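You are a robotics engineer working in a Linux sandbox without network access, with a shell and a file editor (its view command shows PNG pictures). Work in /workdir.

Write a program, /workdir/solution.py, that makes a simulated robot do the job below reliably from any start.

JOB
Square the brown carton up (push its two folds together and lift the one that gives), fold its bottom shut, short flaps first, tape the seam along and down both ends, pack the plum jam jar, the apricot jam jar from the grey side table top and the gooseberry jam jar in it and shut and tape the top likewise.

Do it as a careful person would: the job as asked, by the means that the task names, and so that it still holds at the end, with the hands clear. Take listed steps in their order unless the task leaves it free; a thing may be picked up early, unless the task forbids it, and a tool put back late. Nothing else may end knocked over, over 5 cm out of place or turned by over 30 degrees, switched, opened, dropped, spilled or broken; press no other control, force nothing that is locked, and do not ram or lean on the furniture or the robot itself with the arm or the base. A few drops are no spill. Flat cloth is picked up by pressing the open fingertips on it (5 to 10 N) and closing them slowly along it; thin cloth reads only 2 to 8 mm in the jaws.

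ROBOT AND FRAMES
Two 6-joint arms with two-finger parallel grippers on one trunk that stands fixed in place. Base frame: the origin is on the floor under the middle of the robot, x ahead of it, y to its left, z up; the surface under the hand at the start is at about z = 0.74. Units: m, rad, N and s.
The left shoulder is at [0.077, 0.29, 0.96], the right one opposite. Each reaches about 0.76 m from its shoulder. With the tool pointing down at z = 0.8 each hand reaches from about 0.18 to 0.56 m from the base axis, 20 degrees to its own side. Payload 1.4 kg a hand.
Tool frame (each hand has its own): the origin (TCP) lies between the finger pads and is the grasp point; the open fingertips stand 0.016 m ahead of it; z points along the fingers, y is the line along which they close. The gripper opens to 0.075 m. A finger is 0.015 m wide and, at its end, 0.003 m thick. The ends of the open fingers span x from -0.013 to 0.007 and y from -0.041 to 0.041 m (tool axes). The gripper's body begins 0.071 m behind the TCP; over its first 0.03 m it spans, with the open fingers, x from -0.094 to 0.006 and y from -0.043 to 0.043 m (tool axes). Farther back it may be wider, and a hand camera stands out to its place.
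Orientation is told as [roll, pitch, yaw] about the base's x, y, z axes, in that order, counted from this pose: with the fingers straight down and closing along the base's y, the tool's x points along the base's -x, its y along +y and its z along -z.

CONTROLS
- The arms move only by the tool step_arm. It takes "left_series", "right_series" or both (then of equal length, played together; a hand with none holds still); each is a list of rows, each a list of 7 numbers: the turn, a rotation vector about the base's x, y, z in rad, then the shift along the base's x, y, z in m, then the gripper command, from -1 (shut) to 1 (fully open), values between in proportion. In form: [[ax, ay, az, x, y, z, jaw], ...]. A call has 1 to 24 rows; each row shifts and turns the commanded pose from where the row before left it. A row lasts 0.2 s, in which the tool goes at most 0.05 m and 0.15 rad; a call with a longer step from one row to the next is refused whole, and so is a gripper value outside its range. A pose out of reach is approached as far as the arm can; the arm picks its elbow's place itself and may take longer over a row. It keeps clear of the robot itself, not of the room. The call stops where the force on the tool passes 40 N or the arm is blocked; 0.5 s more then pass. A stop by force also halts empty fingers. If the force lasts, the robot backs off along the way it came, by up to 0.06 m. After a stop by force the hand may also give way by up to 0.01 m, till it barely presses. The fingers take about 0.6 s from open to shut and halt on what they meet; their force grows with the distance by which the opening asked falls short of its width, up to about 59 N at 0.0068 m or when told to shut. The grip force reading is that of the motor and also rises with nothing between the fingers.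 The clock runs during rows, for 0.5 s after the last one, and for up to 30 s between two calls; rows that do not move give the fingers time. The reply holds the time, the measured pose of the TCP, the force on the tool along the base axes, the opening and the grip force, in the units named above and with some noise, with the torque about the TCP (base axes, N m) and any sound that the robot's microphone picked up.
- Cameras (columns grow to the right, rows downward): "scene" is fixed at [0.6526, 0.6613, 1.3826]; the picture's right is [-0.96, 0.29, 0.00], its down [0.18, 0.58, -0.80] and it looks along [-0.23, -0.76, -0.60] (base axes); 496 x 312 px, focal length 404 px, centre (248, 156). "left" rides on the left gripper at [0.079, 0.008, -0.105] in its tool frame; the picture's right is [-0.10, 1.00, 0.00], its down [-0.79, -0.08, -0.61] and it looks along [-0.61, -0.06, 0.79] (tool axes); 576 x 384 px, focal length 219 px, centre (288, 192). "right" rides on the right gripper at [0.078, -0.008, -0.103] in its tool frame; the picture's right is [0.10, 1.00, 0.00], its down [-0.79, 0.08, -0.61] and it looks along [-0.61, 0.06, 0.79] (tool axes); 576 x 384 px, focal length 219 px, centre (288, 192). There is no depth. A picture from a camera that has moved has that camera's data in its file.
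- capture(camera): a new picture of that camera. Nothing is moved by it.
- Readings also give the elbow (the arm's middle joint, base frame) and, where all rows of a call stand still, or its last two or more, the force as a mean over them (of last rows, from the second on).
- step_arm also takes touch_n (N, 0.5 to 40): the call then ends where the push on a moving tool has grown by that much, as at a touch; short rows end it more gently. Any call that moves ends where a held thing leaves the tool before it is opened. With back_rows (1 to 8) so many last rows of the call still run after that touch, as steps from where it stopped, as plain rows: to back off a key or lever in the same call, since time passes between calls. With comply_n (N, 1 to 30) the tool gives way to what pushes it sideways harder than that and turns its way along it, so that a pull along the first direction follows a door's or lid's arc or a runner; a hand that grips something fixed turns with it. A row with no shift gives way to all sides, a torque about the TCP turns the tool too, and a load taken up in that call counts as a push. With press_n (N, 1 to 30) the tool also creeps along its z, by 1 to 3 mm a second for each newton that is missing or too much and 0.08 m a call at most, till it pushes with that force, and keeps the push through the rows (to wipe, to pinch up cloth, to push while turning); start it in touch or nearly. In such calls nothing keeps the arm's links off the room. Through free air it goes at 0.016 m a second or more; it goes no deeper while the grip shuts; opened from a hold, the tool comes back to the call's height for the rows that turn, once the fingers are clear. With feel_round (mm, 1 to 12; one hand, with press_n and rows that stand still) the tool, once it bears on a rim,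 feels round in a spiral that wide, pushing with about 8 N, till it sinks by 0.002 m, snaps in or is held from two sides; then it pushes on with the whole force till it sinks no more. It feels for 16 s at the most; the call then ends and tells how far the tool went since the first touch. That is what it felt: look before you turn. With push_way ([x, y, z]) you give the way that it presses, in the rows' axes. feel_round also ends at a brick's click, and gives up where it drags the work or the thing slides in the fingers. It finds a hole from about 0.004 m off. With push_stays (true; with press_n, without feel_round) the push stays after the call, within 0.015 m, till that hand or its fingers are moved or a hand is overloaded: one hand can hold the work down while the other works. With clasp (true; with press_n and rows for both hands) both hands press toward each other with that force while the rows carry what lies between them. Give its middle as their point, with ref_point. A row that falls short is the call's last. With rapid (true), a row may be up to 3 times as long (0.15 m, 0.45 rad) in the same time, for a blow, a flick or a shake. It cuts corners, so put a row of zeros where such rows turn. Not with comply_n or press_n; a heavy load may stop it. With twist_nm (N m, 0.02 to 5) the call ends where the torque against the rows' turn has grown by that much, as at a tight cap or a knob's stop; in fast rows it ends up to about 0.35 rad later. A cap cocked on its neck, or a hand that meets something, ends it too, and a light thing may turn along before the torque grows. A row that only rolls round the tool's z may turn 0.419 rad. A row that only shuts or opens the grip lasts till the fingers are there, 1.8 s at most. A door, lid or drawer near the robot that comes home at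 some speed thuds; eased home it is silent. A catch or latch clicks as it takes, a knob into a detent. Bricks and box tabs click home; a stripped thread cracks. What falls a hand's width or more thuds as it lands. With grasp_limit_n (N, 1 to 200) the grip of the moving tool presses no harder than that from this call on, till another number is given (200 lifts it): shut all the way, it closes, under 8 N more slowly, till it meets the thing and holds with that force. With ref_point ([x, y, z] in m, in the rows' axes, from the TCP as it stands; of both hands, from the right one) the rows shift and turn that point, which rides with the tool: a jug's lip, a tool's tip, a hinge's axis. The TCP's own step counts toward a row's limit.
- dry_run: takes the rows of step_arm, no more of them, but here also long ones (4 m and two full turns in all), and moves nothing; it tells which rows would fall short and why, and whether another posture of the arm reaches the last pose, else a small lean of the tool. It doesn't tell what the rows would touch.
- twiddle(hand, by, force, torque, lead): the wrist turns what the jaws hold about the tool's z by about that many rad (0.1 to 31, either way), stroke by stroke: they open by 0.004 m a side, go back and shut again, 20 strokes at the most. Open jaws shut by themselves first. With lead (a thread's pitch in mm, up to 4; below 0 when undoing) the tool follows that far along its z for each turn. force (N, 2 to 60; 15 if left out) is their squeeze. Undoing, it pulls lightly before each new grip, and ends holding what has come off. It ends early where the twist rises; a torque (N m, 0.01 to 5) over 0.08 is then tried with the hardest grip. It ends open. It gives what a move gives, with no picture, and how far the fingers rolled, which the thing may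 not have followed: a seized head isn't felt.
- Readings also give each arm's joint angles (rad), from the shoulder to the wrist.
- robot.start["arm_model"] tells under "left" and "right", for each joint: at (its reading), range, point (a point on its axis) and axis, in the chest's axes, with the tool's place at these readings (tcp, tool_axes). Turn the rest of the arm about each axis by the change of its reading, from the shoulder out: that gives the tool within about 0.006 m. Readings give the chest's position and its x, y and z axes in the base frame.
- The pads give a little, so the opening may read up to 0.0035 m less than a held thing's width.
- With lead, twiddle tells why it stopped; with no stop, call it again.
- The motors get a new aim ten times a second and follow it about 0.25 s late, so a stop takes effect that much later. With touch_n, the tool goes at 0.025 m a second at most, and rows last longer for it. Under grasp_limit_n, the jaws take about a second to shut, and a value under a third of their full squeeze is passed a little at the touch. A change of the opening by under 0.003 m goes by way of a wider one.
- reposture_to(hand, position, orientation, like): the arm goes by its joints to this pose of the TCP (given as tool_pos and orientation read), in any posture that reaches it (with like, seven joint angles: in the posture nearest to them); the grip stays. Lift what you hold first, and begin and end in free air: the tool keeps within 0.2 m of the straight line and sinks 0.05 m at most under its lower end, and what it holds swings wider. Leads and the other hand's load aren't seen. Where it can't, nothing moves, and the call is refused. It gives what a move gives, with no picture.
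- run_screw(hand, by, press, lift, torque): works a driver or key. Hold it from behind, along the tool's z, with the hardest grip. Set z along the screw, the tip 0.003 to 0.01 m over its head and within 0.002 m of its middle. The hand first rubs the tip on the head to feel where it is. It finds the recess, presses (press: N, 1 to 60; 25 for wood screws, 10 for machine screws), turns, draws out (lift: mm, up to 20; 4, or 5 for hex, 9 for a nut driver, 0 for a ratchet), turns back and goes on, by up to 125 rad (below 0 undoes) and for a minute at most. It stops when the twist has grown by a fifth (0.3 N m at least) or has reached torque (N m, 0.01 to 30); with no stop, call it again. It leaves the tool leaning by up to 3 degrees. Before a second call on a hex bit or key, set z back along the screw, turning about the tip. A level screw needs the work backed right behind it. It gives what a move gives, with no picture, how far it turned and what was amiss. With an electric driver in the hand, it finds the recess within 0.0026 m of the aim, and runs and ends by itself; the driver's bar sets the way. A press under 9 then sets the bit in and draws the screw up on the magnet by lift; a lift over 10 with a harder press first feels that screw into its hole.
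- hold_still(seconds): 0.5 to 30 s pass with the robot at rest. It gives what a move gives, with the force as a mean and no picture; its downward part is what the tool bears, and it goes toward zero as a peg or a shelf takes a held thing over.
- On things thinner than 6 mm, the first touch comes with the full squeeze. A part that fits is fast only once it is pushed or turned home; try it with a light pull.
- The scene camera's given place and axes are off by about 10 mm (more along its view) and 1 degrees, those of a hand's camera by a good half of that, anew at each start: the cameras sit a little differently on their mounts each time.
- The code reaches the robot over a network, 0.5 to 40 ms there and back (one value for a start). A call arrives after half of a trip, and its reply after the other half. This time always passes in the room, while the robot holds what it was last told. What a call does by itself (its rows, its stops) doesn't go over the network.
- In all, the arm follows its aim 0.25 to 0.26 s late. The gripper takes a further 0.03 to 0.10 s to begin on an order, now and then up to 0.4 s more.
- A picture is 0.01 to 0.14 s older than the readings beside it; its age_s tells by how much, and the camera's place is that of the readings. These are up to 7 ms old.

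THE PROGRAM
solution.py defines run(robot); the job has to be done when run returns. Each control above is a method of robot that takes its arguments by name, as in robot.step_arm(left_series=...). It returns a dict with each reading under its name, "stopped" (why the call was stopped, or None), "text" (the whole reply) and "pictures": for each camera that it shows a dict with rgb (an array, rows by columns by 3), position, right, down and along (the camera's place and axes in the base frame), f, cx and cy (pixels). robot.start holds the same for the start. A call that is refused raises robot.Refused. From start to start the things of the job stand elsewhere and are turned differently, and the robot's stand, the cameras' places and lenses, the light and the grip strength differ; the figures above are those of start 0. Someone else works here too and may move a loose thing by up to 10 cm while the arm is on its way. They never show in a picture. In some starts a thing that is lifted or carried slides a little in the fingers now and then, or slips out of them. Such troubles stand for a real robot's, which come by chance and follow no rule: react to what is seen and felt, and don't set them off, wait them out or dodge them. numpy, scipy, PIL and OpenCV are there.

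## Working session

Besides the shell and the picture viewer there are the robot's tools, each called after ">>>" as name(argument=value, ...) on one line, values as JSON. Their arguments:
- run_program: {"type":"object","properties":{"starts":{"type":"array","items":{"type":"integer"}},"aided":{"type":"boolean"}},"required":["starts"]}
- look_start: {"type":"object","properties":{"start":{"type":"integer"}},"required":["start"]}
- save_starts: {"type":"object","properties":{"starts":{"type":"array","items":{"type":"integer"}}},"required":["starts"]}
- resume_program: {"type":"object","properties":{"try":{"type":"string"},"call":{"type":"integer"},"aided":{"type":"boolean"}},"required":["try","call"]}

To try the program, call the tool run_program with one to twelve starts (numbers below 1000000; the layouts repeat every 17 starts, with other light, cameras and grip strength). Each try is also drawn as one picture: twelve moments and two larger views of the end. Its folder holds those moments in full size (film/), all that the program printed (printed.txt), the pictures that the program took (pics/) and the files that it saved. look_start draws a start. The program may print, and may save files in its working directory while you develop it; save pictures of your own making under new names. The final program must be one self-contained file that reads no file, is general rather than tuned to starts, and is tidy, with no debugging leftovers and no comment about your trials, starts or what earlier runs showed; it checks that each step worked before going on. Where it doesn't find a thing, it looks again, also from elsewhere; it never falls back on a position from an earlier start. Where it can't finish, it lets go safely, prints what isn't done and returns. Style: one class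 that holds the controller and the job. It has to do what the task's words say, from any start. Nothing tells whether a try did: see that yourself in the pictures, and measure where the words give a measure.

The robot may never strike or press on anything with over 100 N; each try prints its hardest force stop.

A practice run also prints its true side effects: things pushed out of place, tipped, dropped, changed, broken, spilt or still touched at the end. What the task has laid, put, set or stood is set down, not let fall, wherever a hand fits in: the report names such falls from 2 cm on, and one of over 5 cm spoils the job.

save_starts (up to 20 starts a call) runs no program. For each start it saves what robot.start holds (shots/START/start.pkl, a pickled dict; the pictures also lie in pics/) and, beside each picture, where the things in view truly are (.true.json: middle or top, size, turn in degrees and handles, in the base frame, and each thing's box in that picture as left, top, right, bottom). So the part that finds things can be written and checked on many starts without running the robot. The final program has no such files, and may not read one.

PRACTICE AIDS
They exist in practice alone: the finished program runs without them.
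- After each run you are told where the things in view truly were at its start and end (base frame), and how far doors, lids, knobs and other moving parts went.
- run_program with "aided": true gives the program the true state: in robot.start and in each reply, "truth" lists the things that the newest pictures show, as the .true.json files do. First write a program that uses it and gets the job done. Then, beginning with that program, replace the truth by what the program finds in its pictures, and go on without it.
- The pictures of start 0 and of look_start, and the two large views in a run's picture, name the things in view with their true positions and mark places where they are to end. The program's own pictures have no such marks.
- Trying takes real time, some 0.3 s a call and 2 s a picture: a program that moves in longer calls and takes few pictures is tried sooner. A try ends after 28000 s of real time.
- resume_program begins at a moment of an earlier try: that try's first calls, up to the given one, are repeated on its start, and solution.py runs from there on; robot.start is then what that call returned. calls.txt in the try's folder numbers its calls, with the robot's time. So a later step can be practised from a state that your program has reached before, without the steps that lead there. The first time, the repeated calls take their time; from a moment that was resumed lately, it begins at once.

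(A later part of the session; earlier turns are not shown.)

```bash
cd /workdir && cat src/f_tape.py src/k_job.py
```

```text
    # ------------------------------------------------------------ the tape gun

    def note_gun(self, middle, axes):
        self.gun = middle, axes
        self.obstacles['gun'] = lambda P: gun_distance((P - middle) @ axes)

    def gun_grips(self, middles, axes):
        """Poses over and round the handle of a gun that lies in any number of ways."""
        return (middles + axes @ GUN_GRIP)[:, None] + vec(0.07, 0)[:, None] * UP, (axes @ GUN_IN_TOOL)[:, None]

    def ready_gun(self):
        """Drag the gun by its roll till it lies out of the way, with its handle handy."""
        for _ in range(4):
            self.refind_gun()
            middle, axes = self.gun
            roll, outline = middle + axes @ ROLL, (GUN_BALLS[:, :3] - ROLL) @ axes.T
            x, y, angle = grid(np.arange(-0.15, 0.16, 0.03), np.arange(-0.15, 0.16, 0.03), np.arange(-1.95, 2, 0.15))
            by = np.column_stack([x, y, 0 * x])
            share = np.linspace(0.2, 1, 5)[:, None, None]
            swept = (roll + share * by)[:, :, None] + outline @ np.swapaxes(turn(share * angle[:, None] * UP), -1, -2)
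            room = np.min([distance(swept) for name, distance in self.obstacles.items() if name != 'gun'], 0) - GUN_BALLS[:, 3]
            apart = (self.carton_distance(swept) - GUN_BALLS[:, 3]).min(2)
            cost = 3 * np.hypot(x, y) + 0.15 * np.abs(angle) + 10 * np.maximum(0.06 - apart[-1], 0)
            cost += 10 * np.maximum(0.16 - (self.off_station(swept[-1]) - GUN_BALLS[:, 3]).min(1), 0)
            cost += 9 * ((room.min((0, 2)) < 0.015) | (apart.min(0) < 0.02) | (self.inside_strip(roll + by) < 0.04))
            cost += 30 * np.maximum(0.015 - (trunk_distance(swept[-1] + 0.07 * UP) - GUN_BALLS[:, 3]).min(1), 0)
            cost -= 0.5 * (np.hypot(x, y) + np.abs(angle) < 0.01)
            turned = turn(angle[:, None] * UP) @ axes
            i = self.choose('the tape gun', 'right', *self.gun_grips(roll + by - turned @ ROLL, turned), cost, 0.056, ignore=['gun', 'arm'])
            if np.hypot(x[i], y[i]) + abs(angle[i]) < 0.01:
                return
            self.drag('gun', roll + 0.025 * UP, by[i], angle[i], 4.0, 0.05, pinch=True)
            self.note_gun(roll + by[i] - turned[i] @ ROLL, turned[i])
        raise Unfinished('the tape gun could not be turned to hand')

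    def take_gun(self):
        """Grip the lying gun by its handle and lift it."""
        def grip():
            return self.gun[0] + self.gun[1] @ GUN_GRIP, self.gun[1] @ GUN_IN_TOOL.T

        was, R = grip()
        self.travel('right', was + 0.07 * UP, R, jaw=0.5)
        if not self.spot_gun([self.look('right')]):
            self.confirm_gun('right')
        p, R = grip(); print('     regrip',f((p-was)*1000,1))
        if np.linalg.norm(p - was) > 0.02:
            raise Slipped('the tape gun is not where it was')
        self.go(right=[(p + 0.05 * UP, R), (p, R)], step=0.012)
        self.settle('right')
        self.stay(6, jaws={'right': -1.0}); self.show('right')
        if not 0.016 < self.width('right') < 0.03:
            raise Slipped('the fingers missed the handle of the tape gun')
        middle, roller = (GUN_IN_TOOL @ (point - GUN_GRIP) for point in (vec(0.03, -0.005, 0), ROLLER))
        self.take_up('right', 'gun', 4.0, middle, roller, np.column_stack([(GUN_BALLS[:, :3] - GUN_GRIP) @ GUN_IN_TOOL.T, GUN_BALLS[:, 3]]))
        self.shift('right', 0.06 * UP, step=0.008)

    def gun_pose(self, roller, way, lean):
        """Tool pose with the roller at a place and the gun's handle raised by lean from the way it is drawn."""
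        R = frame(np.cross(UP, way), x=-np.cos(lean) * way - np.sin(lean) * UP) @ GUN_IN_TOOL.T
        return roller - R @ self.held['right']['point'], R

    def roller(self):
        p, R = self.pose('right')
        return p + R @ self.held['right']['point']

    def plan_steadying(self, top, way, gun_postures):
        """Poses that bring one pad of the left hand down on the far flap, clear of the passing gun."""
        across = np.cross(way, UP)
        azimuth, tilt, roll, along = grid(bearing(-across) + np.arange(-0.2, 0.91, 0.1), np.arange(0.6, 1.15, 0.1),
                                          (-np.pi / 2, np.pi / 2), (0.0, 0.02, 0.04, 0.06, 0.075))
        R = leaning(azimuth, tilt, roll)
        upper = np.sign(R[:, 2, 1, None]) * Y * 0.0375
        p = top + along[:, None] * way + 0.052 * across - spin(R, TIP + upper)
        lower = (p + spin(R, TIP - upper * 1.1) - top) @ across - 0.01 * np.abs(R[:, :, 0] @ across)
        p = np.repeat(p[:, None], len(gun_postures), 1)
        i = self.choose('the far flap, beside the gun,', 'left', p, R[:, None], 9 * (lower < SHORT / 2 + CARD + 0.004) + 3 * np.abs(along - 0.04), 0.075, 0.02,
                        ignore=['carton'], other=gun_postures)
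        print('steady',f(np.r_[azimuth[i]-bearing(-across),tilt[i],roll[i],along[i],lower[i]],3))
        return [(p[i, 0] + 0.02 * UP + 0.012 * across, R[i]), (p[i, 0] + 0.008 * UP, R[i]), (p[i, 0], R[i])]

    def tape_seam(self):
        """Draw one strip up the end wall, along the seam and down the other end wall."""
        top, way = self.seam()
        radius, half, press = ROLLER_RADIUS, LONG / 2 + CARD, 6.0

        def pose(x, z, lean):
            return self.gun_pose(top + x * way + z * UP, way, np.radians(lean))

        def draw(x, z, lean, push=None, step=0.005, rest=0, counter=None):
            pushes = {} if push is None else {'right': push[0] * way + push[1] * UP}
            paths = {'right': [pose(x, z, lean)]}
            if counter is not None:
                pushes['left'], paths['left'] = counter[0] * way + counter[1] * UP, [self.aimed('left')]
            self.go(**paths, step=step, swing=0.05, pushes=pushes, rest=rest); Taper(self,top,way).rep('%d %d'%(x*1000,z*1000))
            return (self.roller() - top) @ way, (self.roller() - top) @ UP

        ahead = [(-0.03, radius, 90), (0.01, radius, 80), (0.05, radius, 68), (half, radius, 50), (half + radius, -0.04, 41), (half + 0.045, -0.03, 59)]
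        steadying = self.plan_steadying(top, way, np.array([self.posture('right', *pose(*a)) for a in ahead]))
        start = -half - radius
        self.travel('right', *pose(start - 0.02, -0.05, 97))
        draw(start - 0.006, -0.05, 97)
        self.settle('right')
        for start in start + vec(0, 0.006, 0.012, 0.018):
            draw(start, -0.05, 97, (press, 0), rest=4, counter=(-2, -19))
            if self.exerted('right') @ way > 0.6 * press:
                break
        self.heard.clear()
        wall = draw(start, -0.003, 97, (press, 1))[0]
        if 'rip' not in self.heard:
            draw(wall - 0.03, -0.003, 97, (0, 0), counter=(0, -12))
            raise Unfinished('the tape did not catch on the end wall')
        draw(wall + 0.002, radius + 0.008, 97, (1.2, 0), 0.003)
        edge = wall + radius - 0.004
        draw(edge + 0.006, radius + 0.008, 97, (0.3, 0), 0.003, counter=(0, -12))
        draw(edge + 0.008, radius, 97, (0.3, -press), 0.002)
        level = draw(-0.03, radius, 90)[1]; self.ck('half')
        self.shift('left', -0.04 * self.aimed('left')[1][:, 2], step=0.008, pushes={'left': np.zeros(3)})
        self.travel('left', *steadying[0], jaw=1.0)
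        self.go(left=steadying[1:], step=0.004)
        self.stay(3, pushes={'left': -11 * UP})
        x = draw(half - 0.022, level, 54)[0]
        x = draw(2 * half - 0.032 - x, level, 50)[0]; self.ck('edge')
        torn = 'snap' in self.heard
        draw(x, level, 50, (0, -0.5), rest=2)
        draw(half + radius + 0.004, level, 45, (0, 0), 0.003)
        draw(half + radius + 0.004, -0.012, 41, (0, 0), 0.003)
        self.settle('right', within=0.002)
        draw(half + radius - 0.003, -0.014, 41, (-press, -0.5), 0.001, rest=2, counter=(3, -11))
        draw(half + radius - 0.003, -0.04, 41, (-press, -1))
        wall = draw(half + radius - 0.003, -0.053, 45)[0]; self.ck('down')
        draw(wall, -0.055, 59)
        draw(wall + 0.006, -0.055, 59, (0, 0), 0.002, rest=2, counter=(0, -11))
        draw(wall + 0.04, -0.03, 59)
        self.go(left=steadying[1::-1], step=0.006, pushes={'left': np.zeros(3)})
        self.park('left')
        self.go(right=[pose(wall + 0.035, 0.05, 59), pose(0.0, 0.06, 65)], step=0.012, swing=0.05)
        if torn:
            raise Unfinished('the tape was cut on the way')

    def check_tape(self):
        """Look at both ends: the strip has to show along the seam and down the end wall."""
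        way = self.seam()[1]
        views = [self.look_at(hand, self.corners()[::5], facing=-SIDE[hand] * way) for hand in HANDS]
        if not self.spot_carton(views):
            self.refind_carton()
        top, way = self.seam()
        for view in views:
            end = -SIDE[view['name']] * way
            corner, aside = top + (LONG / 2 + CARD) * end, np.linspace(-0.015, 0.015, 5)[:, None, None] * np.cross(way, UP)
            seam, wall = np.linspace(top, corner - 0.01 * end, 12), np.linspace(corner - 0.008 * UP, corner - 0.025 * UP, 6)
            for line in [seam] + [wall] * int(unit(view['place'] - corner) @ end > 0.45):
                taped, shown = (votes(view, colour, line + aside).mean() for colour in ('tape', 'card')); print('     tape',view['name'],len(line),'%.2f %.2f'%(taped,shown),'%.2f'%(unit(view['place'] - corner) @ end))
                if shown > 0.5 and taped < 0.35 * shown:
                    raise Unfinished('the tape does not lie as it should')

    # ------------------------------------------------------------ the job

    def nearer(self, point):
        return min(HANDS, key=lambda hand: np.linalg.norm(self.aimed(hand)[0] - point))

    def recover(self, hands=HANDS):
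        """Get clear after a step that failed, and set down what is held. Both hands stop pushing at once."""
        for hand in hands:
            if self.held[hand] and self.held[hand]['name'] == 'carton':
                self.let_go(hand)
            self.aim[hand], self.trim[hand] = self.joints(hand), np.zeros(6)
        self.stay(3, pushes={hand: np.zeros(3) for hand in hands})
        for hand in hands:
            self.withdraw(hand)
        self.idle = {hand for hand in hands if not self.held[hand]}
        for hand in hands:
            if self.held[hand]:
                self.put_back(hand)

    def persist(self, step, look, tries=3, hands=HANDS):
        """Do a step. If it fails, get clear, look at how things are now and do it again."""
        for attempt in range(tries):
            try:
                if attempt:
                    self.recover(hands)
                    look()
                return step()
            except Unfinished as trouble:
                if attempt == tries - 1:
                    raise
                print(f'Trying again: {trouble}.'); self.trouble(trouble)

    def stand_at_station(self, end, within=0.012):
        """Stand the carton with one end up where both hands can work on it."""
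        for _ in range(5):
            upright = self.axes[2, 1] * (1 if end == 'top' else -1)
            askew = (bearing(self.axes[:, 0]) - self.station[1] + np.pi / 2) % np.pi - np.pi / 2
            if upright > 0.9 and np.linalg.norm((self.middle() - self.station[0])[:2]) < within and abs(askew) < 5 * within:
                return
            if upright < -0.9:
                self.turn_over()
            else:
                self.carry_carton(end, *self.station)
            self.refind_carton()
        raise Unfinished(f'the carton could not be stood {end} up')

    def shut_and_tape(self, end):
        """Fold the flaps of one end, short ones first, and tape the seam. Over the jars only one short flap can be folded deep."""
        upright = max(self.flaps.get((wall, end), 0) for wall in ('front', 'back')) < 0.45
        if upright:
            self.stand_at_station(end, 0.025)
            self.fold_short()
            self.refind_carton(); self.ck('short')
            for hand in ('right',) if self.packed else ('right', 'left'):
                self.park('left')
                self.overfold(self.upper_flaps()[0][hand])
                self.refind_carton()
        self.persist(self.ready_gun, self.refind_gun); self.ck('overfolded')
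        self.fold_long(self.upper_flaps()[0]['left'] if self.packed and upright else None)
        self.refind_carton(('right', 'right')); self.ck('long')
        self.persist(self.take_gun, self.ready_gun, hands=('right',))
        self.tape_seam()
        self.put_back('right'); self.ck('laid')
        self.check_tape()

    def refind_for_packing(self, name):
        self.refind_carton()
        if name not in self.packed:
            self.refind_jar(name, self.nearer(self.jars[name]))

    def steps(self):
        """The job's steps: what each is called, the step itself, how to look before another try, and how many tries it has."""
        return [('finding the things', self.find_things, lambda: None, 3),
                ('turning the tape gun to hand', self.ready_gun, self.refind_gun, 3),
                ('squaring the carton', self.square_up, self.refind_carton, 6),
                ('standing it bottom up', partial(self.stand_at_station, 'bottom'), self.refind_carton, 4),
                ('shutting and taping the bottom', partial(self.shut_and_tape, 'bottom'), self.refind_carton, 4),
                ('turning the carton over', partial(self.stand_at_station, 'top'), self.refind_carton, 4),
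                *[(f'packing the {name} jam jar', partial(self.pack_jar, name), partial(self.refind_for_packing, name), 6)
                  for name in JARS],
                ('looking at the packed carton', self.refind_carton, lambda: None, 2),
                ('shutting and taping the top', partial(self.shut_and_tape, 'top'), self.refind_carton, 4)]

    def work(self):
        """Do the job. Where it can't be finished, let go safely and tell what is left."""
        steps = self.steps()
        try:
            while steps:
                self.persist(*steps[0][1:]); self.ck(steps[0][0])
                del steps[0]
            print(f'Done: the carton holds {len(self.packed)} jars and is taped at both ends.')
        except (Unfinished, self.robot.Refused) as trouble:
            print(f'Stopped: {trouble}. Not done: {", ".join(step[0] for step in steps)}.'); self.trouble(trouble)
        for finish in [self.recover] * bool(steps) + [partial(self.park, hand) for hand in HANDS]:
            try:
                finish()
            except (Unfinished, self.robot.Refused) as trouble:
                print(f'The hands may not be clear: {trouble}.')


def run(robot):
    CartonPacker(robot).work()
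```

```bash
cd /workdir && cat src/c_motion.py
```

```text
class Unfinished(Exception):
    """A step of the job could not be done."""


class Slipped(Unfinished):
    """A thing is not where the hand had it or went for it."""


class CartonPacker:
    """Squares, tapes, packs and shuts the carton with two soft arms, their cameras and a tape gun."""

    def __init__(self, robot):
        self.robot = robot
        self.reply = robot.start
        self.random = np.random.default_rng(0)
        self.errors = {h: ERROR_MEAN.copy() for h in HANDS}
        self.sent = {h: self.read_pose(h) for h in HANDS}
        self.aim = {h: self.joints(h) for h in HANDS}
        self.jaw = {h: 1.0 for h in HANDS}
        self.slack = {h: np.zeros(6) for h in HANDS}
        self.trim = {h: np.zeros(6) for h in HANDS}
        self.push = {h: np.zeros(3) for h in HANDS}
        self.held = {h: None for h in HANDS}
        self.mount, self.lens, self.heard, self.idle = {}, {}, set(), set()
        for h in HANDS:
            (p, R), view = self.read_pose(h), self.raw_view(robot.start, h)
            self.mount[h] = R.T @ (view['place'] - p), R.T @ view['axes']
            self.lens[h] = {key: view[key] for key in ('name', 'f', 'centre')}
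        self.obstacles, self.jars, self.packed = {}, {}, set()
        self.gun = self.leaflet = self.edge = self.strip = self.station = None
        self.origin, self.axes, self.opening, self.flaps, self.square = None, None, FLAT, {}, False

    # ------------------------------------------------------------ readings

    def read_pose(self, hand):
        R = Rotation.from_euler('xyz', self.reply[hand + '_orientation']).as_matrix() @ np.diag([-1.0, 1, -1])
        return np.array(self.reply[hand + '_tool_pos'], float), R

    def joints(self, hand):
        return solve_arm(hand, *self.read_pose(hand))

    def pose(self, hand):
        return true_pose(hand, self.joints(hand), self.errors[hand])

    def aimed(self, hand):
        return true_pose(hand, self.aim[hand], self.errors[hand])

    def posture(self, hand, p, R):
        return readings_for(hand, p, R, self.errors[hand])

    def width(self, hand):
        return self.reply[hand + '_width']

    def working_point(self, hand):
        return (self.held[hand] or {}).get('point', TIP)

    def load_torque(self, hand, q):
        held = self.held[hand]
        return joint_torque(hand, q, held['weight'] * UP, held['middle']) if held else np.zeros(6)

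    def lag(self, hand, point=None):
        """How far a point of the hand is from its aim."""
        (p, R), (goal, G), point = self.pose(hand), self.aimed(hand), self.working_point(hand) if point is None else point
        return goal + G @ point - p - R @ point

    def missing_push(self, hand):
        """The force with which the soft joints would make up for the fingertips' lag."""
        levers = np.array([joint_torque(hand, self.aim[hand], axis, TIP) for axis in np.eye(3)])
        return np.linalg.solve(levers / STIFFNESS @ levers.T + 0.001 * np.eye(3), self.lag(hand))

    def exerted(self, hand, point=None):
        """The force that the hand exerts at a point, from how far its joints give."""
        q, point = self.joints(hand), self.working_point(hand) if point is None else point
        give = solve_arm(hand, *self.sent[hand]) - q - self.slack[hand] * FRICTION - self.load_torque(hand, q) / STIFFNESS
        levers = np.array([joint_torque(hand, q, axis, point) for axis in np.eye(3)]).T
        noise = STIFFNESS * FRICTION
        return np.linalg.lstsq(levers / noise[:, None], give * STIFFNESS / noise, rcond=None)[0]

    # ------------------------------------------------------------ moving

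    def command(self, hand, q, push):
        """The pose to ask for so that the soft joints come to q, given friction, load and push."""
        torque = joint_torque(hand, q, push, self.working_point(hand)) + self.load_torque(hand, q)
        q, give = q + self.slack[hand] * FRICTION + self.trim[hand], torque / STIFFNESS
        p, R = chain(hand, np.array([q, q + give]))[:2]
        q = q + give / max(1, np.linalg.norm(p[1] - p[0]) / 0.092, np.linalg.norm(rotvec(R[1] @ R[0].T)) / 0.3, *np.abs(give) / 0.19)
        return chain(hand, np.clip(q, LIMITS[:, 0] + 0.002, LIMITS[:, 1] - 0.002))[:2]

    def play(self, tracks, jaws=None, pushes=None):
        """Take the hands through postures, one a row, while their pushes change evenly to the given ones."""
        start, goals, count = dict(self.push), {h: [] for h in HANDS}, max(map(len, tracks.values()))
        self.jaw.update(jaws or {})
        self.push.update(pushes or {})
        for h in HANDS:
            for i, q in enumerate(tracks.get(h, [self.aim[h]] * count)):
                step, self.aim[h] = q - self.aim[h], q
                self.slack[h] = np.clip(self.slack[h] + step / 0.002, -1, 1)
                self.trim[h] = self.trim[h] * np.exp(-np.abs(step) / 0.15)
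                goals[h].append(self.command(h, q, start[h] + (self.push[h] - start[h]) * (i + 1) / count))
        try:
            self.send(goals)
        except Unfinished:
            for h in tracks:
                self.aim[h], self.slack[h], self.trim[h], self.push[h] = self.joints(h), np.zeros(6), np.zeros(6), np.zeros(3)
            raise

    def send(self, goals):
        """Ask for the poses in turn. A flap that slips from between open fingers stops a call, but not the move."""
        while goals['left']:
            rows, steps = {h: [] for h in HANDS}, 0
            while len(rows['left']) < 24 and steps < len(goals['left']):
                legs = {h: (rotvec(goals[h][steps][1] @ self.sent[h][1].T), goals[h][steps][0] - self.sent[h][0]) for h in HANDS}
                parts = int(max(max(np.linalg.norm(a) / 0.148, np.linalg.norm(d) / 0.049) for a, d in legs.values())) + 1
                for h, (a, d) in legs.items():
                    rows[h].append([float(x) for x in (*a / parts, *d / parts, self.jaw[h])])
                    self.sent[h] = self.sent[h][0] + d / parts, turn(a / parts) @ self.sent[h][1]
                steps += parts == 1
            self.reply = self.robot.step_arm(left_series=rows['left'], right_series=rows['right'])
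            self.heard.update(re.findall(r'\w+', ' '.join(re.findall(r'heard: (.*)', self.reply['text']))))
            why = self.reply['stopped'] or ('out of reach' if 'out of reach' in self.reply['text'] else None)
            if why:
                self.sent = {h: self.read_pose(h) for h in HANDS}
                if not self.reply['stopped'] and max(np.linalg.norm(goals[h][-1][0] - self.sent[h][0]) for h in HANDS) < 0.012:
                    return
                slipped = re.search(r'row (\d+) \((\w+) hand\): the held thing left', why)
                if not slipped:
                    raise Unfinished(f'a move was cut short: {why}')
                if self.held[slipped[2]]:
                    raise Slipped(f'the {self.let_go(slipped[2])} slipped out of the fingers')
                steps = min(steps, int(slipped[1])) - 1
            goals = {h: poses[max(steps, 0):] for h, poses in goals.items()}

    def go(self, step=0.02, swing=0.1, jaws=None, pushes=None, rest=0, **paths):
        """Move one hand or both along straight pieces through their lists of poses (p, R)."""
        tracks = {h: [] for h in paths}
        now = {h: self.aimed(h) for h in paths}
        for poses in zip(*paths.values()):
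            legs = {h: (p - now[h][0], rotvec(R @ now[h][1].T)) for h, (p, R) in zip(paths, poses)}
            count = int(max(max(np.linalg.norm(d) / step, np.linalg.norm(a) / swing) for d, a in legs.values())) + 1
            share = np.arange(1, count + 1)[:, None] / count
            for (h, (d, a)), pose in zip(legs.items(), poses):
                tracks[h] += list(self.posture(h, now[h][0] + share * d, turn(share * a) @ now[h][1]))
                now[h] = pose
        for h, track in tracks.items():
            if joint_margin(np.array(track)).min() < -0.05:
                raise Unfinished(f'the {h} arm does not reach that far')
            track += track[-1:] * rest
        self.play(tracks, jaws, pushes)

    def shift(self, hand, by, **options):
        p, R = self.aimed(hand)
        self.go(**{hand: [(p + by, R)]}, **options)

    def stay(self, rows=1, jaws=None, pushes=None):
        hands = list({**(jaws or {}), **(pushes or {})}) or HANDS
        self.play({h: [self.aim[h]] * rows for h in hands}, jaws, pushes)

    def settle(self, *hands, within=0.001, tries=4):
        """Work off what the joints' friction leaves of the way."""
        for _ in range(tries):
            late = [h for h in hands if np.linalg.norm(self.pose(h)[0] - self.aimed(h)[0]) > within]
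            if not late:
                return
            for h in late:
                miss = self.aim[h] - self.joints(h)
                way = np.where(np.abs(miss) > 0.001, np.sign(miss), 0)
                onward = way * self.slack[h] > 0.9
                self.trim[h] = np.clip(self.trim[h] + np.where(onward, miss, 0.3 * miss), -0.05, 0.05)
                self.slack[h] = np.where(way == 0, self.slack[h], way)
            self.play({h: [self.aim[h]] for h in late})

    def take_up(self, hand, name, weight, middle, point, balls):
        """Count a gripped thing as part of the hand; its middle, working point and balls are given in tool axes."""
        self.held[hand] = {'name': name, 'weight': weight, 'middle': middle, 'point': point, 'balls': np.reshape(balls, (-1, 4)),
                           'rest': self.aimed(hand), 'obstacle': self.obstacles.pop(name, None)}

    def let_go(self, hand):
        """Count a held thing as back where it was taken. Returns its name."""
        held, self.held[hand] = self.held[hand], None
        if held['obstacle']:
            self.obstacles[held['name']] = held['obstacle']
        return held['name']

    def release(self, hand, width):
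        self.let_go(hand)
        self.stay(2, jaws={hand: -1.0})
        self.stay(4, jaws={hand: jaw_for(width)})

    def put_back(self, hand):
        p, R = self.held[hand]['rest']
        self.travel(hand, p + 0.05 * UP, R)
        self.go(**{hand: [(p + 0.001 * UP, R)]}, step=0.006)
        self.release(hand, min(self.width(hand) + 0.032, 0.075))
        self.shift(hand, 0.06 * UP)

    def withdraw(self, hand):
        """Let go of what is pinched and draw the hand out of the thick of things."""
        if not self.held[hand] and 0.001 < self.width(hand) < 0.056:
            self.stay(4, jaws={hand: jaw_for(min(self.width(hand) + 0.03, 0.075))})
        p, R = self.aimed(hand)
        ways = np.array([back * -R[:, 2] + up * UP for back, up in product((0, 0.02, 0.04), (0.005, 0.025, 0.045))])
        q = self.posture(hand, p + ways[:, None] * vec(0.5, 1)[:, None], np.broadcast_to(R, (len(ways), 2, 3, 3)))
        score = np.minimum(self.room(hand, q), 0.03).sum(1) + 0.1 * np.linalg.norm(ways, axis=1) - (joint_margin(q).min(1) < 0)
        if score.max() > -0.5:
            self.shift(hand, ways[score.argmax()], step=0.008)

    # ------------------------------------------------------------ keeping clear

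    def balls(self, hand, q, width=None):
        """Centres and radii of balls round the forearm, the hand and what it holds."""
        width = self.width(hand) if width is None else width
        p, R = true_pose(hand, q, self.errors[hand])
        points = chain(hand, q + self.errors[hand][:6])[2]
        shape = hand_balls(hand, width)
        shape = np.vstack([[(-0.003, s * (width / 2 + 0.002), 0.007, 0.009) for s in (-1, 1)], shape])
        if self.held[hand]:
            shape = np.vstack([shape, self.held[hand]['balls']])
        elbow, knuckle, wrist = (points[..., i, None, :] for i in (2, 3, 4))
        arm = [elbow + np.linspace(0, 1, 6)[:, None] * (knuckle - elbow), (knuckle + wrist) / 2]
        centres = np.concatenate([p[..., None, :] + shape[:, :3] @ np.swapaxes(R, -1, -2)] + arm, -2)
        return centres, np.r_[shape[:, 3], [0.04] * 6, 0.045]

    def carton_distance(self, P, flaps=None):
        Q, panels = (P - self.origin) @ self.axes, carton_panels(self.opening, {**self.flaps, **(flaps or {})})
        return np.minimum.reduce([box_distance((Q - origin) @ axes, low, high) for origin, axes, low, high in panels.values()])

    def robot_distance(self, P, hand):
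        """Distance from the trunk and from one arm."""
        centres, sizes = self.balls(hand, self.aim[hand])
        square = np.sum(P * P, -1)[..., None] - 2 * P @ centres.T + np.sum(centres ** 2, -1)
        return np.minimum(trunk_distance(P) + 0.01, (np.sqrt(np.maximum(square, 0)) - sizes).min(-1) - 0.01)

    def gaps(self, hand, q, width=None, ignore=(), other=None, tips=True, flaps=None):
        """The free room round the arm at each posture, by obstacle. The other arm and the flaps may be given as they will be."""
        P, radii = self.balls(hand, q, width)
        if not tips:
            P, radii = P[..., 2:, :], radii[2:]
        room = {'table': P[..., 2] - TABLE, 'trunk': trunk_distance(P)}
        room.update({name: distance(P) for name, distance in self.obstacles.items() if name not in ignore})
        if self.origin is not None and 'carton' not in ignore:
            room['carton'] = self.carton_distance(P, flaps)
        if 'arm' not in ignore:
            centres, sizes = self.balls(OTHER[hand], self.aim[OTHER[hand]] if other is None else other)
            square = np.sum(P * P, -1)[..., None] - 2 * P @ np.swapaxes(centres, -1, -2) + np.sum(centres ** 2, -1)[..., None, :]
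            sizes = sizes + 0.025 * (sizes > 0.039)
            room['arm'] = (np.sqrt(np.maximum(square, 0)) - sizes).min(-1) - 0.008 - 0.025 * (radii > 0.039)
        return {name: (distance - radii).min(-1) for name, distance in room.items()}

    def room(self, hand, q, **options):
        return np.minimum.reduce(list(self.gaps(hand, q, **options).values()))

    def route(self, hand, goal, width, ignore=()):
        """Postures that lead to the goal through free air, or None. Two trees of ways grow till they meet."""
        start = self.aim[hand]
        ends = self.gaps(hand, np.array([start, goal]), width, ignore)

        def advance(a, b, wanted):
            q = np.linspace(a, b, int(np.abs(b - a).max() / 0.04) + 2)
            near = [np.abs(q - end).max(1) * 2 * wanted - 0.002 for end in (start, goal)]
            free = np.all([gap >= np.minimum(wanted, np.minimum(ends[name][0] + near[0], ends[name][1] + near[1]))
                           for name, gap in self.gaps(hand, q, width, ignore).items()], 0)
            return b if free.all() else q[max(free.argmin() - 2, 0)]

        def grow(tree, target, wanted):
            way = min(tree, key=lambda way: np.abs(way[-1] - target).max())
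            reached = advance(way[-1], target, wanted)
            if np.abs(reached - way[-1]).max() > 0.05:
                tree.append(way + [reached])
            return way + [reached]

        def shorten(way, wanted):
            way = way[:1] + [q for a, b in zip(way, way[1:]) for q in np.linspace(a, b, int(np.abs(b - a).max() / 0.2) + 2)[1:]]
            stops = [0]
            while stops[-1] < len(way) - 1:
                stops.append(next(k for k in range(len(way) - 1, stops[-1], -1)
                                  if k == stops[-1] + 1 or advance(way[stops[-1]], way[k], wanted) is way[k]))
            return [way[k] for k in stops]

        trees, target = [[[start]], [[goal]]], start
        for attempt in range(3000):
            side, wanted, spread = attempt % 2, 0.025 if attempt < 200 else 0.012 if attempt < 1000 else 0.006, self.random.uniform(0.1, 0.7)
            if attempt:
                base = trees[side][self.random.integers(len(trees[side]))][-1]
                target = base + self.random.uniform(0, 0.5) * ((goal, start)[side] - base)
                p = true_pose(hand, target, self.errors[hand])[0] + spread * (self.random.normal(size=3) * 0.12 + 0.2 * UP)
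                target = self.posture(hand, p, true_pose(hand, target + 0.4 * spread * self.random.normal(size=6), self.errors[hand])[1])
                if joint_margin(target) < 0.03 or p[2] > 1.1:
                    continue
            out = grow(trees[side], target, wanted)
            back = grow(trees[1 - side], out[-1], wanted)
            if back[-1] is out[-1]:
                way = (out + back[-2::-1])[::1 - 2 * side]
                for _ in range(4 if attempt else 0):
                    way = shorten(way, wanted)[::-1]
                return way[1:]
        return None

    def travel(self, hand, p, R, jaw=None, ignore=()):
        """Bring a hand to a pose through free air. The other hand makes way if it is idle."""
        jaw, goal = self.jaw[hand] if jaw is None else jaw, self.posture(hand, p, R)
        self.idle.discard(hand)
        if OTHER[hand] in self.idle and self.gaps(hand, goal, 0.075)['arm'] < 0.025:
            self.park(OTHER[hand])
        if jaw < self.jaw[hand] - 0.6:
            self.stay(2, jaws={hand: jaw})
        width = self.width(hand) if self.held[hand] else max(self.width(hand), (jaw + 1) * 0.0375)
        stops = self.route(hand, goal, width, ignore)
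        if stops is None and OTHER[hand] in self.idle:
            self.park(OTHER[hand])
            stops = self.route(hand, goal, width, ignore)
        if stops is None:
            raise Unfinished(f'the {hand} arm finds no free way')
        track, pace = [], 0.07 if self.held[hand] else 0.1
        for a, b in zip([self.aim[hand]] + stops, stops):
            track += list(np.linspace(a, b, int(np.abs(b - a).max() / pace) + 2)[1:])
        if len(track) > 2:
            track[-1:] = [0.35 * track[-2] + 0.65 * track[-1], 0.1 * track[-2] + 0.9 * track[-1], track[-1]]
        self.play({hand: track}, {hand: jaw})

    def best(self, hand, p, R, cost, width=0.0, enough=0.02, **options):
        """Of candidates (rows), each a series of poses (columns), the one with most reach and room at least cost:
        its score and its number, which is None if there is none."""
        q = self.posture(hand, p, np.broadcast_to(R, p.shape + (3,)))
        margin = joint_margin(q).min(1)
        score = 2 * np.minimum(margin, 0.3) - cost
        order = [i for i in np.argsort(-score) if margin[i] > 0.03]
        best = (-np.inf, None)
        for first in range(0, len(order), 100):
            batch = np.array(order[first:first + 100])
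            if score[batch[0]] + 1 < best[0]:
                break
            room = self.room(hand, q[batch], width=width, **options).min(1)
            total = np.where(room > -0.003, score[batch] + np.where(room > 0, np.minimum(room / enough, 1), 500 * room - 1), -np.inf)
            best = max(best, (total.max(), batch[total.argmax()]), key=lambda b: b[0])
        return best

    def choose(self, what, *candidates, **options):
        i = self.best(*candidates, **options)[1]
        if i is None:
            raise Unfinished(f'{what} is out of reach')
        return i

    def park(self, hand):
        self.travel(hand, vec(0.27, -0.42 * SIDE[hand], 0.99), frame(-UP, x=-X))

    # ------------------------------------------------------------ looking

    @staticmethod
    def raw_view(reply, name):
        picture = reply['pictures'][name]
        left, _, right = np.linalg.svd(np.column_stack([picture[k] for k in ('right', 'down', 'along')]))
        return {'name': name, 'rgb': np.asarray(picture['rgb']), 'place': np.array(picture['position'], float),
                'axes': left @ right, 'f': picture['f'], 'centre': vec(picture['cx'], picture['cy'])}

    def placed(self, view, errors):
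        """The view with its camera where it truly is, given its arm's errors."""
        p, R = true_pose(view['name'], view['q'], errors)
        place, axes = self.mount[view['name']]
        return {**view, 'place': p + R @ (place + errors[6:9]), 'axes': R @ turn(errors[9:12]) @ axes,
                'f': view['lens'] * (1 + errors[22])}

    def look(self, name):
        if name in HANDS:
            self.play({name: [self.aim[name]]})
        view = coloured(self.raw_view(self.robot.capture(camera=name), name))
        if name not in HANDS:
            return self.unmasked(view)
        place, axes = self.mount[name]
        R = view['axes'] @ axes.T
        view.update(q=solve_arm(name, view['place'] - R @ place, R), width=self.width(name), lens=view['f'])
        return self.unmasked(self.placed(view, self.errors[name]))

    def viewpoints(self, hand, target, distances, count=3000, steep=0.5):
        """Tool poses, in reach and in free air, from which the hand's camera has the target in its clear half."""
        draw = self.random.uniform
        R = leaning(draw(-np.pi, np.pi, count), 1.4 * np.sqrt(draw(0, 1, count)), draw(-np.pi, np.pi, count))
        sight = spin(R, unit(np.stack([draw(-0.35, -0.15, count), draw(-0.3, 0.3, count), np.ones(count)], 1)))
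        p = target - sight * draw(*distances, count)[:, None] - R @ self.mount[hand][0]
        q = self.posture(hand, p, R)
        good = np.nonzero((joint_margin(q) > 0.12) & (sight[:, 2] < -steep))[0][:count // 12]
        good = good[self.room(hand, q[good], width=0.075) > 0.03]
        return p[good], R[good], q[good]

    def flat_edges(self, view, origin, axes, reach):
        """Marks of the flat carton that show in a view: their numbers, where they show and their normals."""
        points, outward, slot = flat_marks()
        pixels, normals = edge_normals(view, origin + points @ axes.T, np.cross(UP, outward) @ axes.T, outward @ axes.T)
        found, drop = steepest_drop(view['warm'], pixels, normals, reach)
        inside, outside = sample(view['warm'], found - 2 * normals), sample(view['grey'], found + 3.5 * normals)
        good = in_sight(view, pixels) & (drop > 0.12 * inside) & (inside > 35) & np.where(slot, reach < 4, outside > 70)
        return np.nonzero(good)[0], (found - 0.55 * normals)[good], normals[good]

    def calibrate(self, views, reaches=(24, 12, 6, 3, 2)):
        """Fit both arms' errors and the flat carton's place to views of the carton and of the fingertips."""
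        points = flat_marks()[0]
        tips = {h: fingertip_pixels([v for v in views if v['name'] == h]) for h in HANDS}
        apexes = np.array([(0.006, -0.0391, 0.016), (0.006, 0.0391, 0.016)])
        mean, spread = np.r_[ERROR_MEAN, ERROR_MEAN, 0, 0, 0], np.r_[ERROR_SPREAD, ERROR_SPREAD, 0.03, 0.03, 0.1]

        def unpack(z):
            x = mean + z * spread
            return {'left': x[:23], 'right': x[23:46]}, self.origin + np.r_[x[46:48], 0], turn(x[48] * UP) @ self.axes

        def misses(z, marks):
            errors, origin, axes = unpack(z)
            return [np.sum((project(self.placed(v, errors[v['name']]), origin + points[i] @ axes.T) - at) * n, 1)
                    for v, (i, at, n) in zip(views, marks)]

        def residuals(z, marks, scale):
            errors, parts = unpack(z)[0], [z, 0.35 * softened(np.concatenate(misses(z, marks)), scale)]
            for h in HANDS:
                view = self.placed(next(v for v in views if v['name'] == h), errors[h])
                p, R = true_pose(h, view['q'], errors[h])
                if tips[h] is not None:
                    parts.append((project(view, p + apexes @ R.T) - tips[h]).ravel() / 0.3)
            return np.concatenate(parts)

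        z = np.zeros(len(mean))
        for reach in reaches:
            errors, origin, axes = unpack(z)
            marks = [self.flat_edges(self.placed(v, errors[v['name']]), origin, axes, reach) for v in views]
            z = least_squares(residuals, z, args=(marks, max(0.5, reach / 6)), max_nfev=6).x
        agreeing = [np.sum(np.abs(m) < 1) for m in misses(z, marks)]
        self.errors, self.origin, self.axes = unpack(z)
        return agreeing

    def survey(self, hand, count):
        """Views of the flat carton from postures as unlike as can be."""
        p, R, q = self.viewpoints(hand, self.origin - 0.07 * self.axes[:, 0], (0.22, 0.36), count=6000)
        taken = [self.aim[hand]]
        for _ in range(count):
            taken.append(q[np.linalg.norm((q[:, None] - taken) * (2, 2, 2, 1.5, 1.5, 0.7), axis=2).min(1).argmax()])
        views = []
        for goal in sorted(taken[1:], key=lambda g: g[5]):
            self.travel(hand, *true_pose(hand, goal, self.errors[hand]), jaw=1.0)
            views.append(self.look(hand))
        return views

    def look_at(self, hand, points, earlier=(), facing=None):
        """A view of some points from a handy place that shows most of them, and not as the earlier views do."""
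        target = points.mean(0)
        size = np.linalg.norm(points - target, axis=1).max()
        p, R, q = self.viewpoints(hand, target, (0.19 + 0.5 * size, 0.27 + size), count=6000)
        if not len(q):
            return self.look(hand)
        place = p + R @ self.mount[hand][0]
        view = {**self.lens[hand], 'place': place[:, None], 'axes': R @ self.mount[hand][1], 'width': self.width(hand)}
        lines = place[:, None] + np.linspace(0.1, 0.9, 7)[:, None, None, None] * (points - place[:, None])
        seen = in_sight(view, project(view, points)) & (self.robot_distance(lines, OTHER[hand]) > 0).all(0)
        score = seen.mean(1) - 0.08 * np.linalg.norm(q - self.aim[hand], axis=1)
        for other in earlier:
            score -= np.maximum(unit(place - target) @ unit(other['place'] - target) - 0.6, 0)
        if facing is not None:
            score += 3 * np.minimum(unit(place - target) @ facing, 0.5)
        self.travel(hand, p[score.argmax()], R[score.argmax()])
        self.idle.add(hand)
        return self.look(hand)

    def drag(self, what, point, by, angle, force, width, pinch=False):
        """Slide a thing under two fingertips. If they pinch a knob on it, they can also turn it."""
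        R = leaning(*grid(np.arange(-np.pi, np.pi, 0.15), (0.0, 0.25, 0.5), [0.0]))
        share = vec(0, 0, 0.5, 1, 1)[:, None]
        turns = turn(share * angle * UP) @ R[:, None]
        p = point + share * by + vec(0.035, 0, 0, 0, 0.035)[:, None] * UP - turns @ TIP
        plans = {h: self.best(h, p, turns, (10 if pinch else 3) * (1 + R[:, 2, 2]), width, tips=False, ignore=[what, 'arm']) for h in HANDS}
        hand = max(plans, key=lambda h: plans[h][0])
        if plans[hand][1] is None:
            raise Unfinished(f'the {what} is out of reach')
        path = list(zip(p[plans[hand][1]], turns[plans[hand][1]])); print('drag',what,hand,f(by,3),'%.2f'%angle,'score %.2f'%plans[hand][0])
        self.park(OTHER[hand])
        self.travel(hand, *path[0], jaw=jaw_for(width))
        (self.confirm_gun if pinch else self.confirm_carton)(hand)
        self.go(**{hand: path[1:2]}, step=0.006)
        self.stay(2, pushes={hand: -force * UP}); self.show(hand)
        self.stay(6 if pinch else 2, jaws={hand: -1.0} if pinch else None, pushes={hand: force * (0.4 * unit(by) - UP)}); self.show(hand)
        self.go(**{hand: path[2:4]}, step=0.006, swing=0.04, rest=1); self.show(hand)
        self.stay(4 if pinch else 2, jaws={hand: jaw_for(width)}, pushes={hand: np.zeros(3)})
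        self.go(**{hand: path[4:]}, step=0.012)
```

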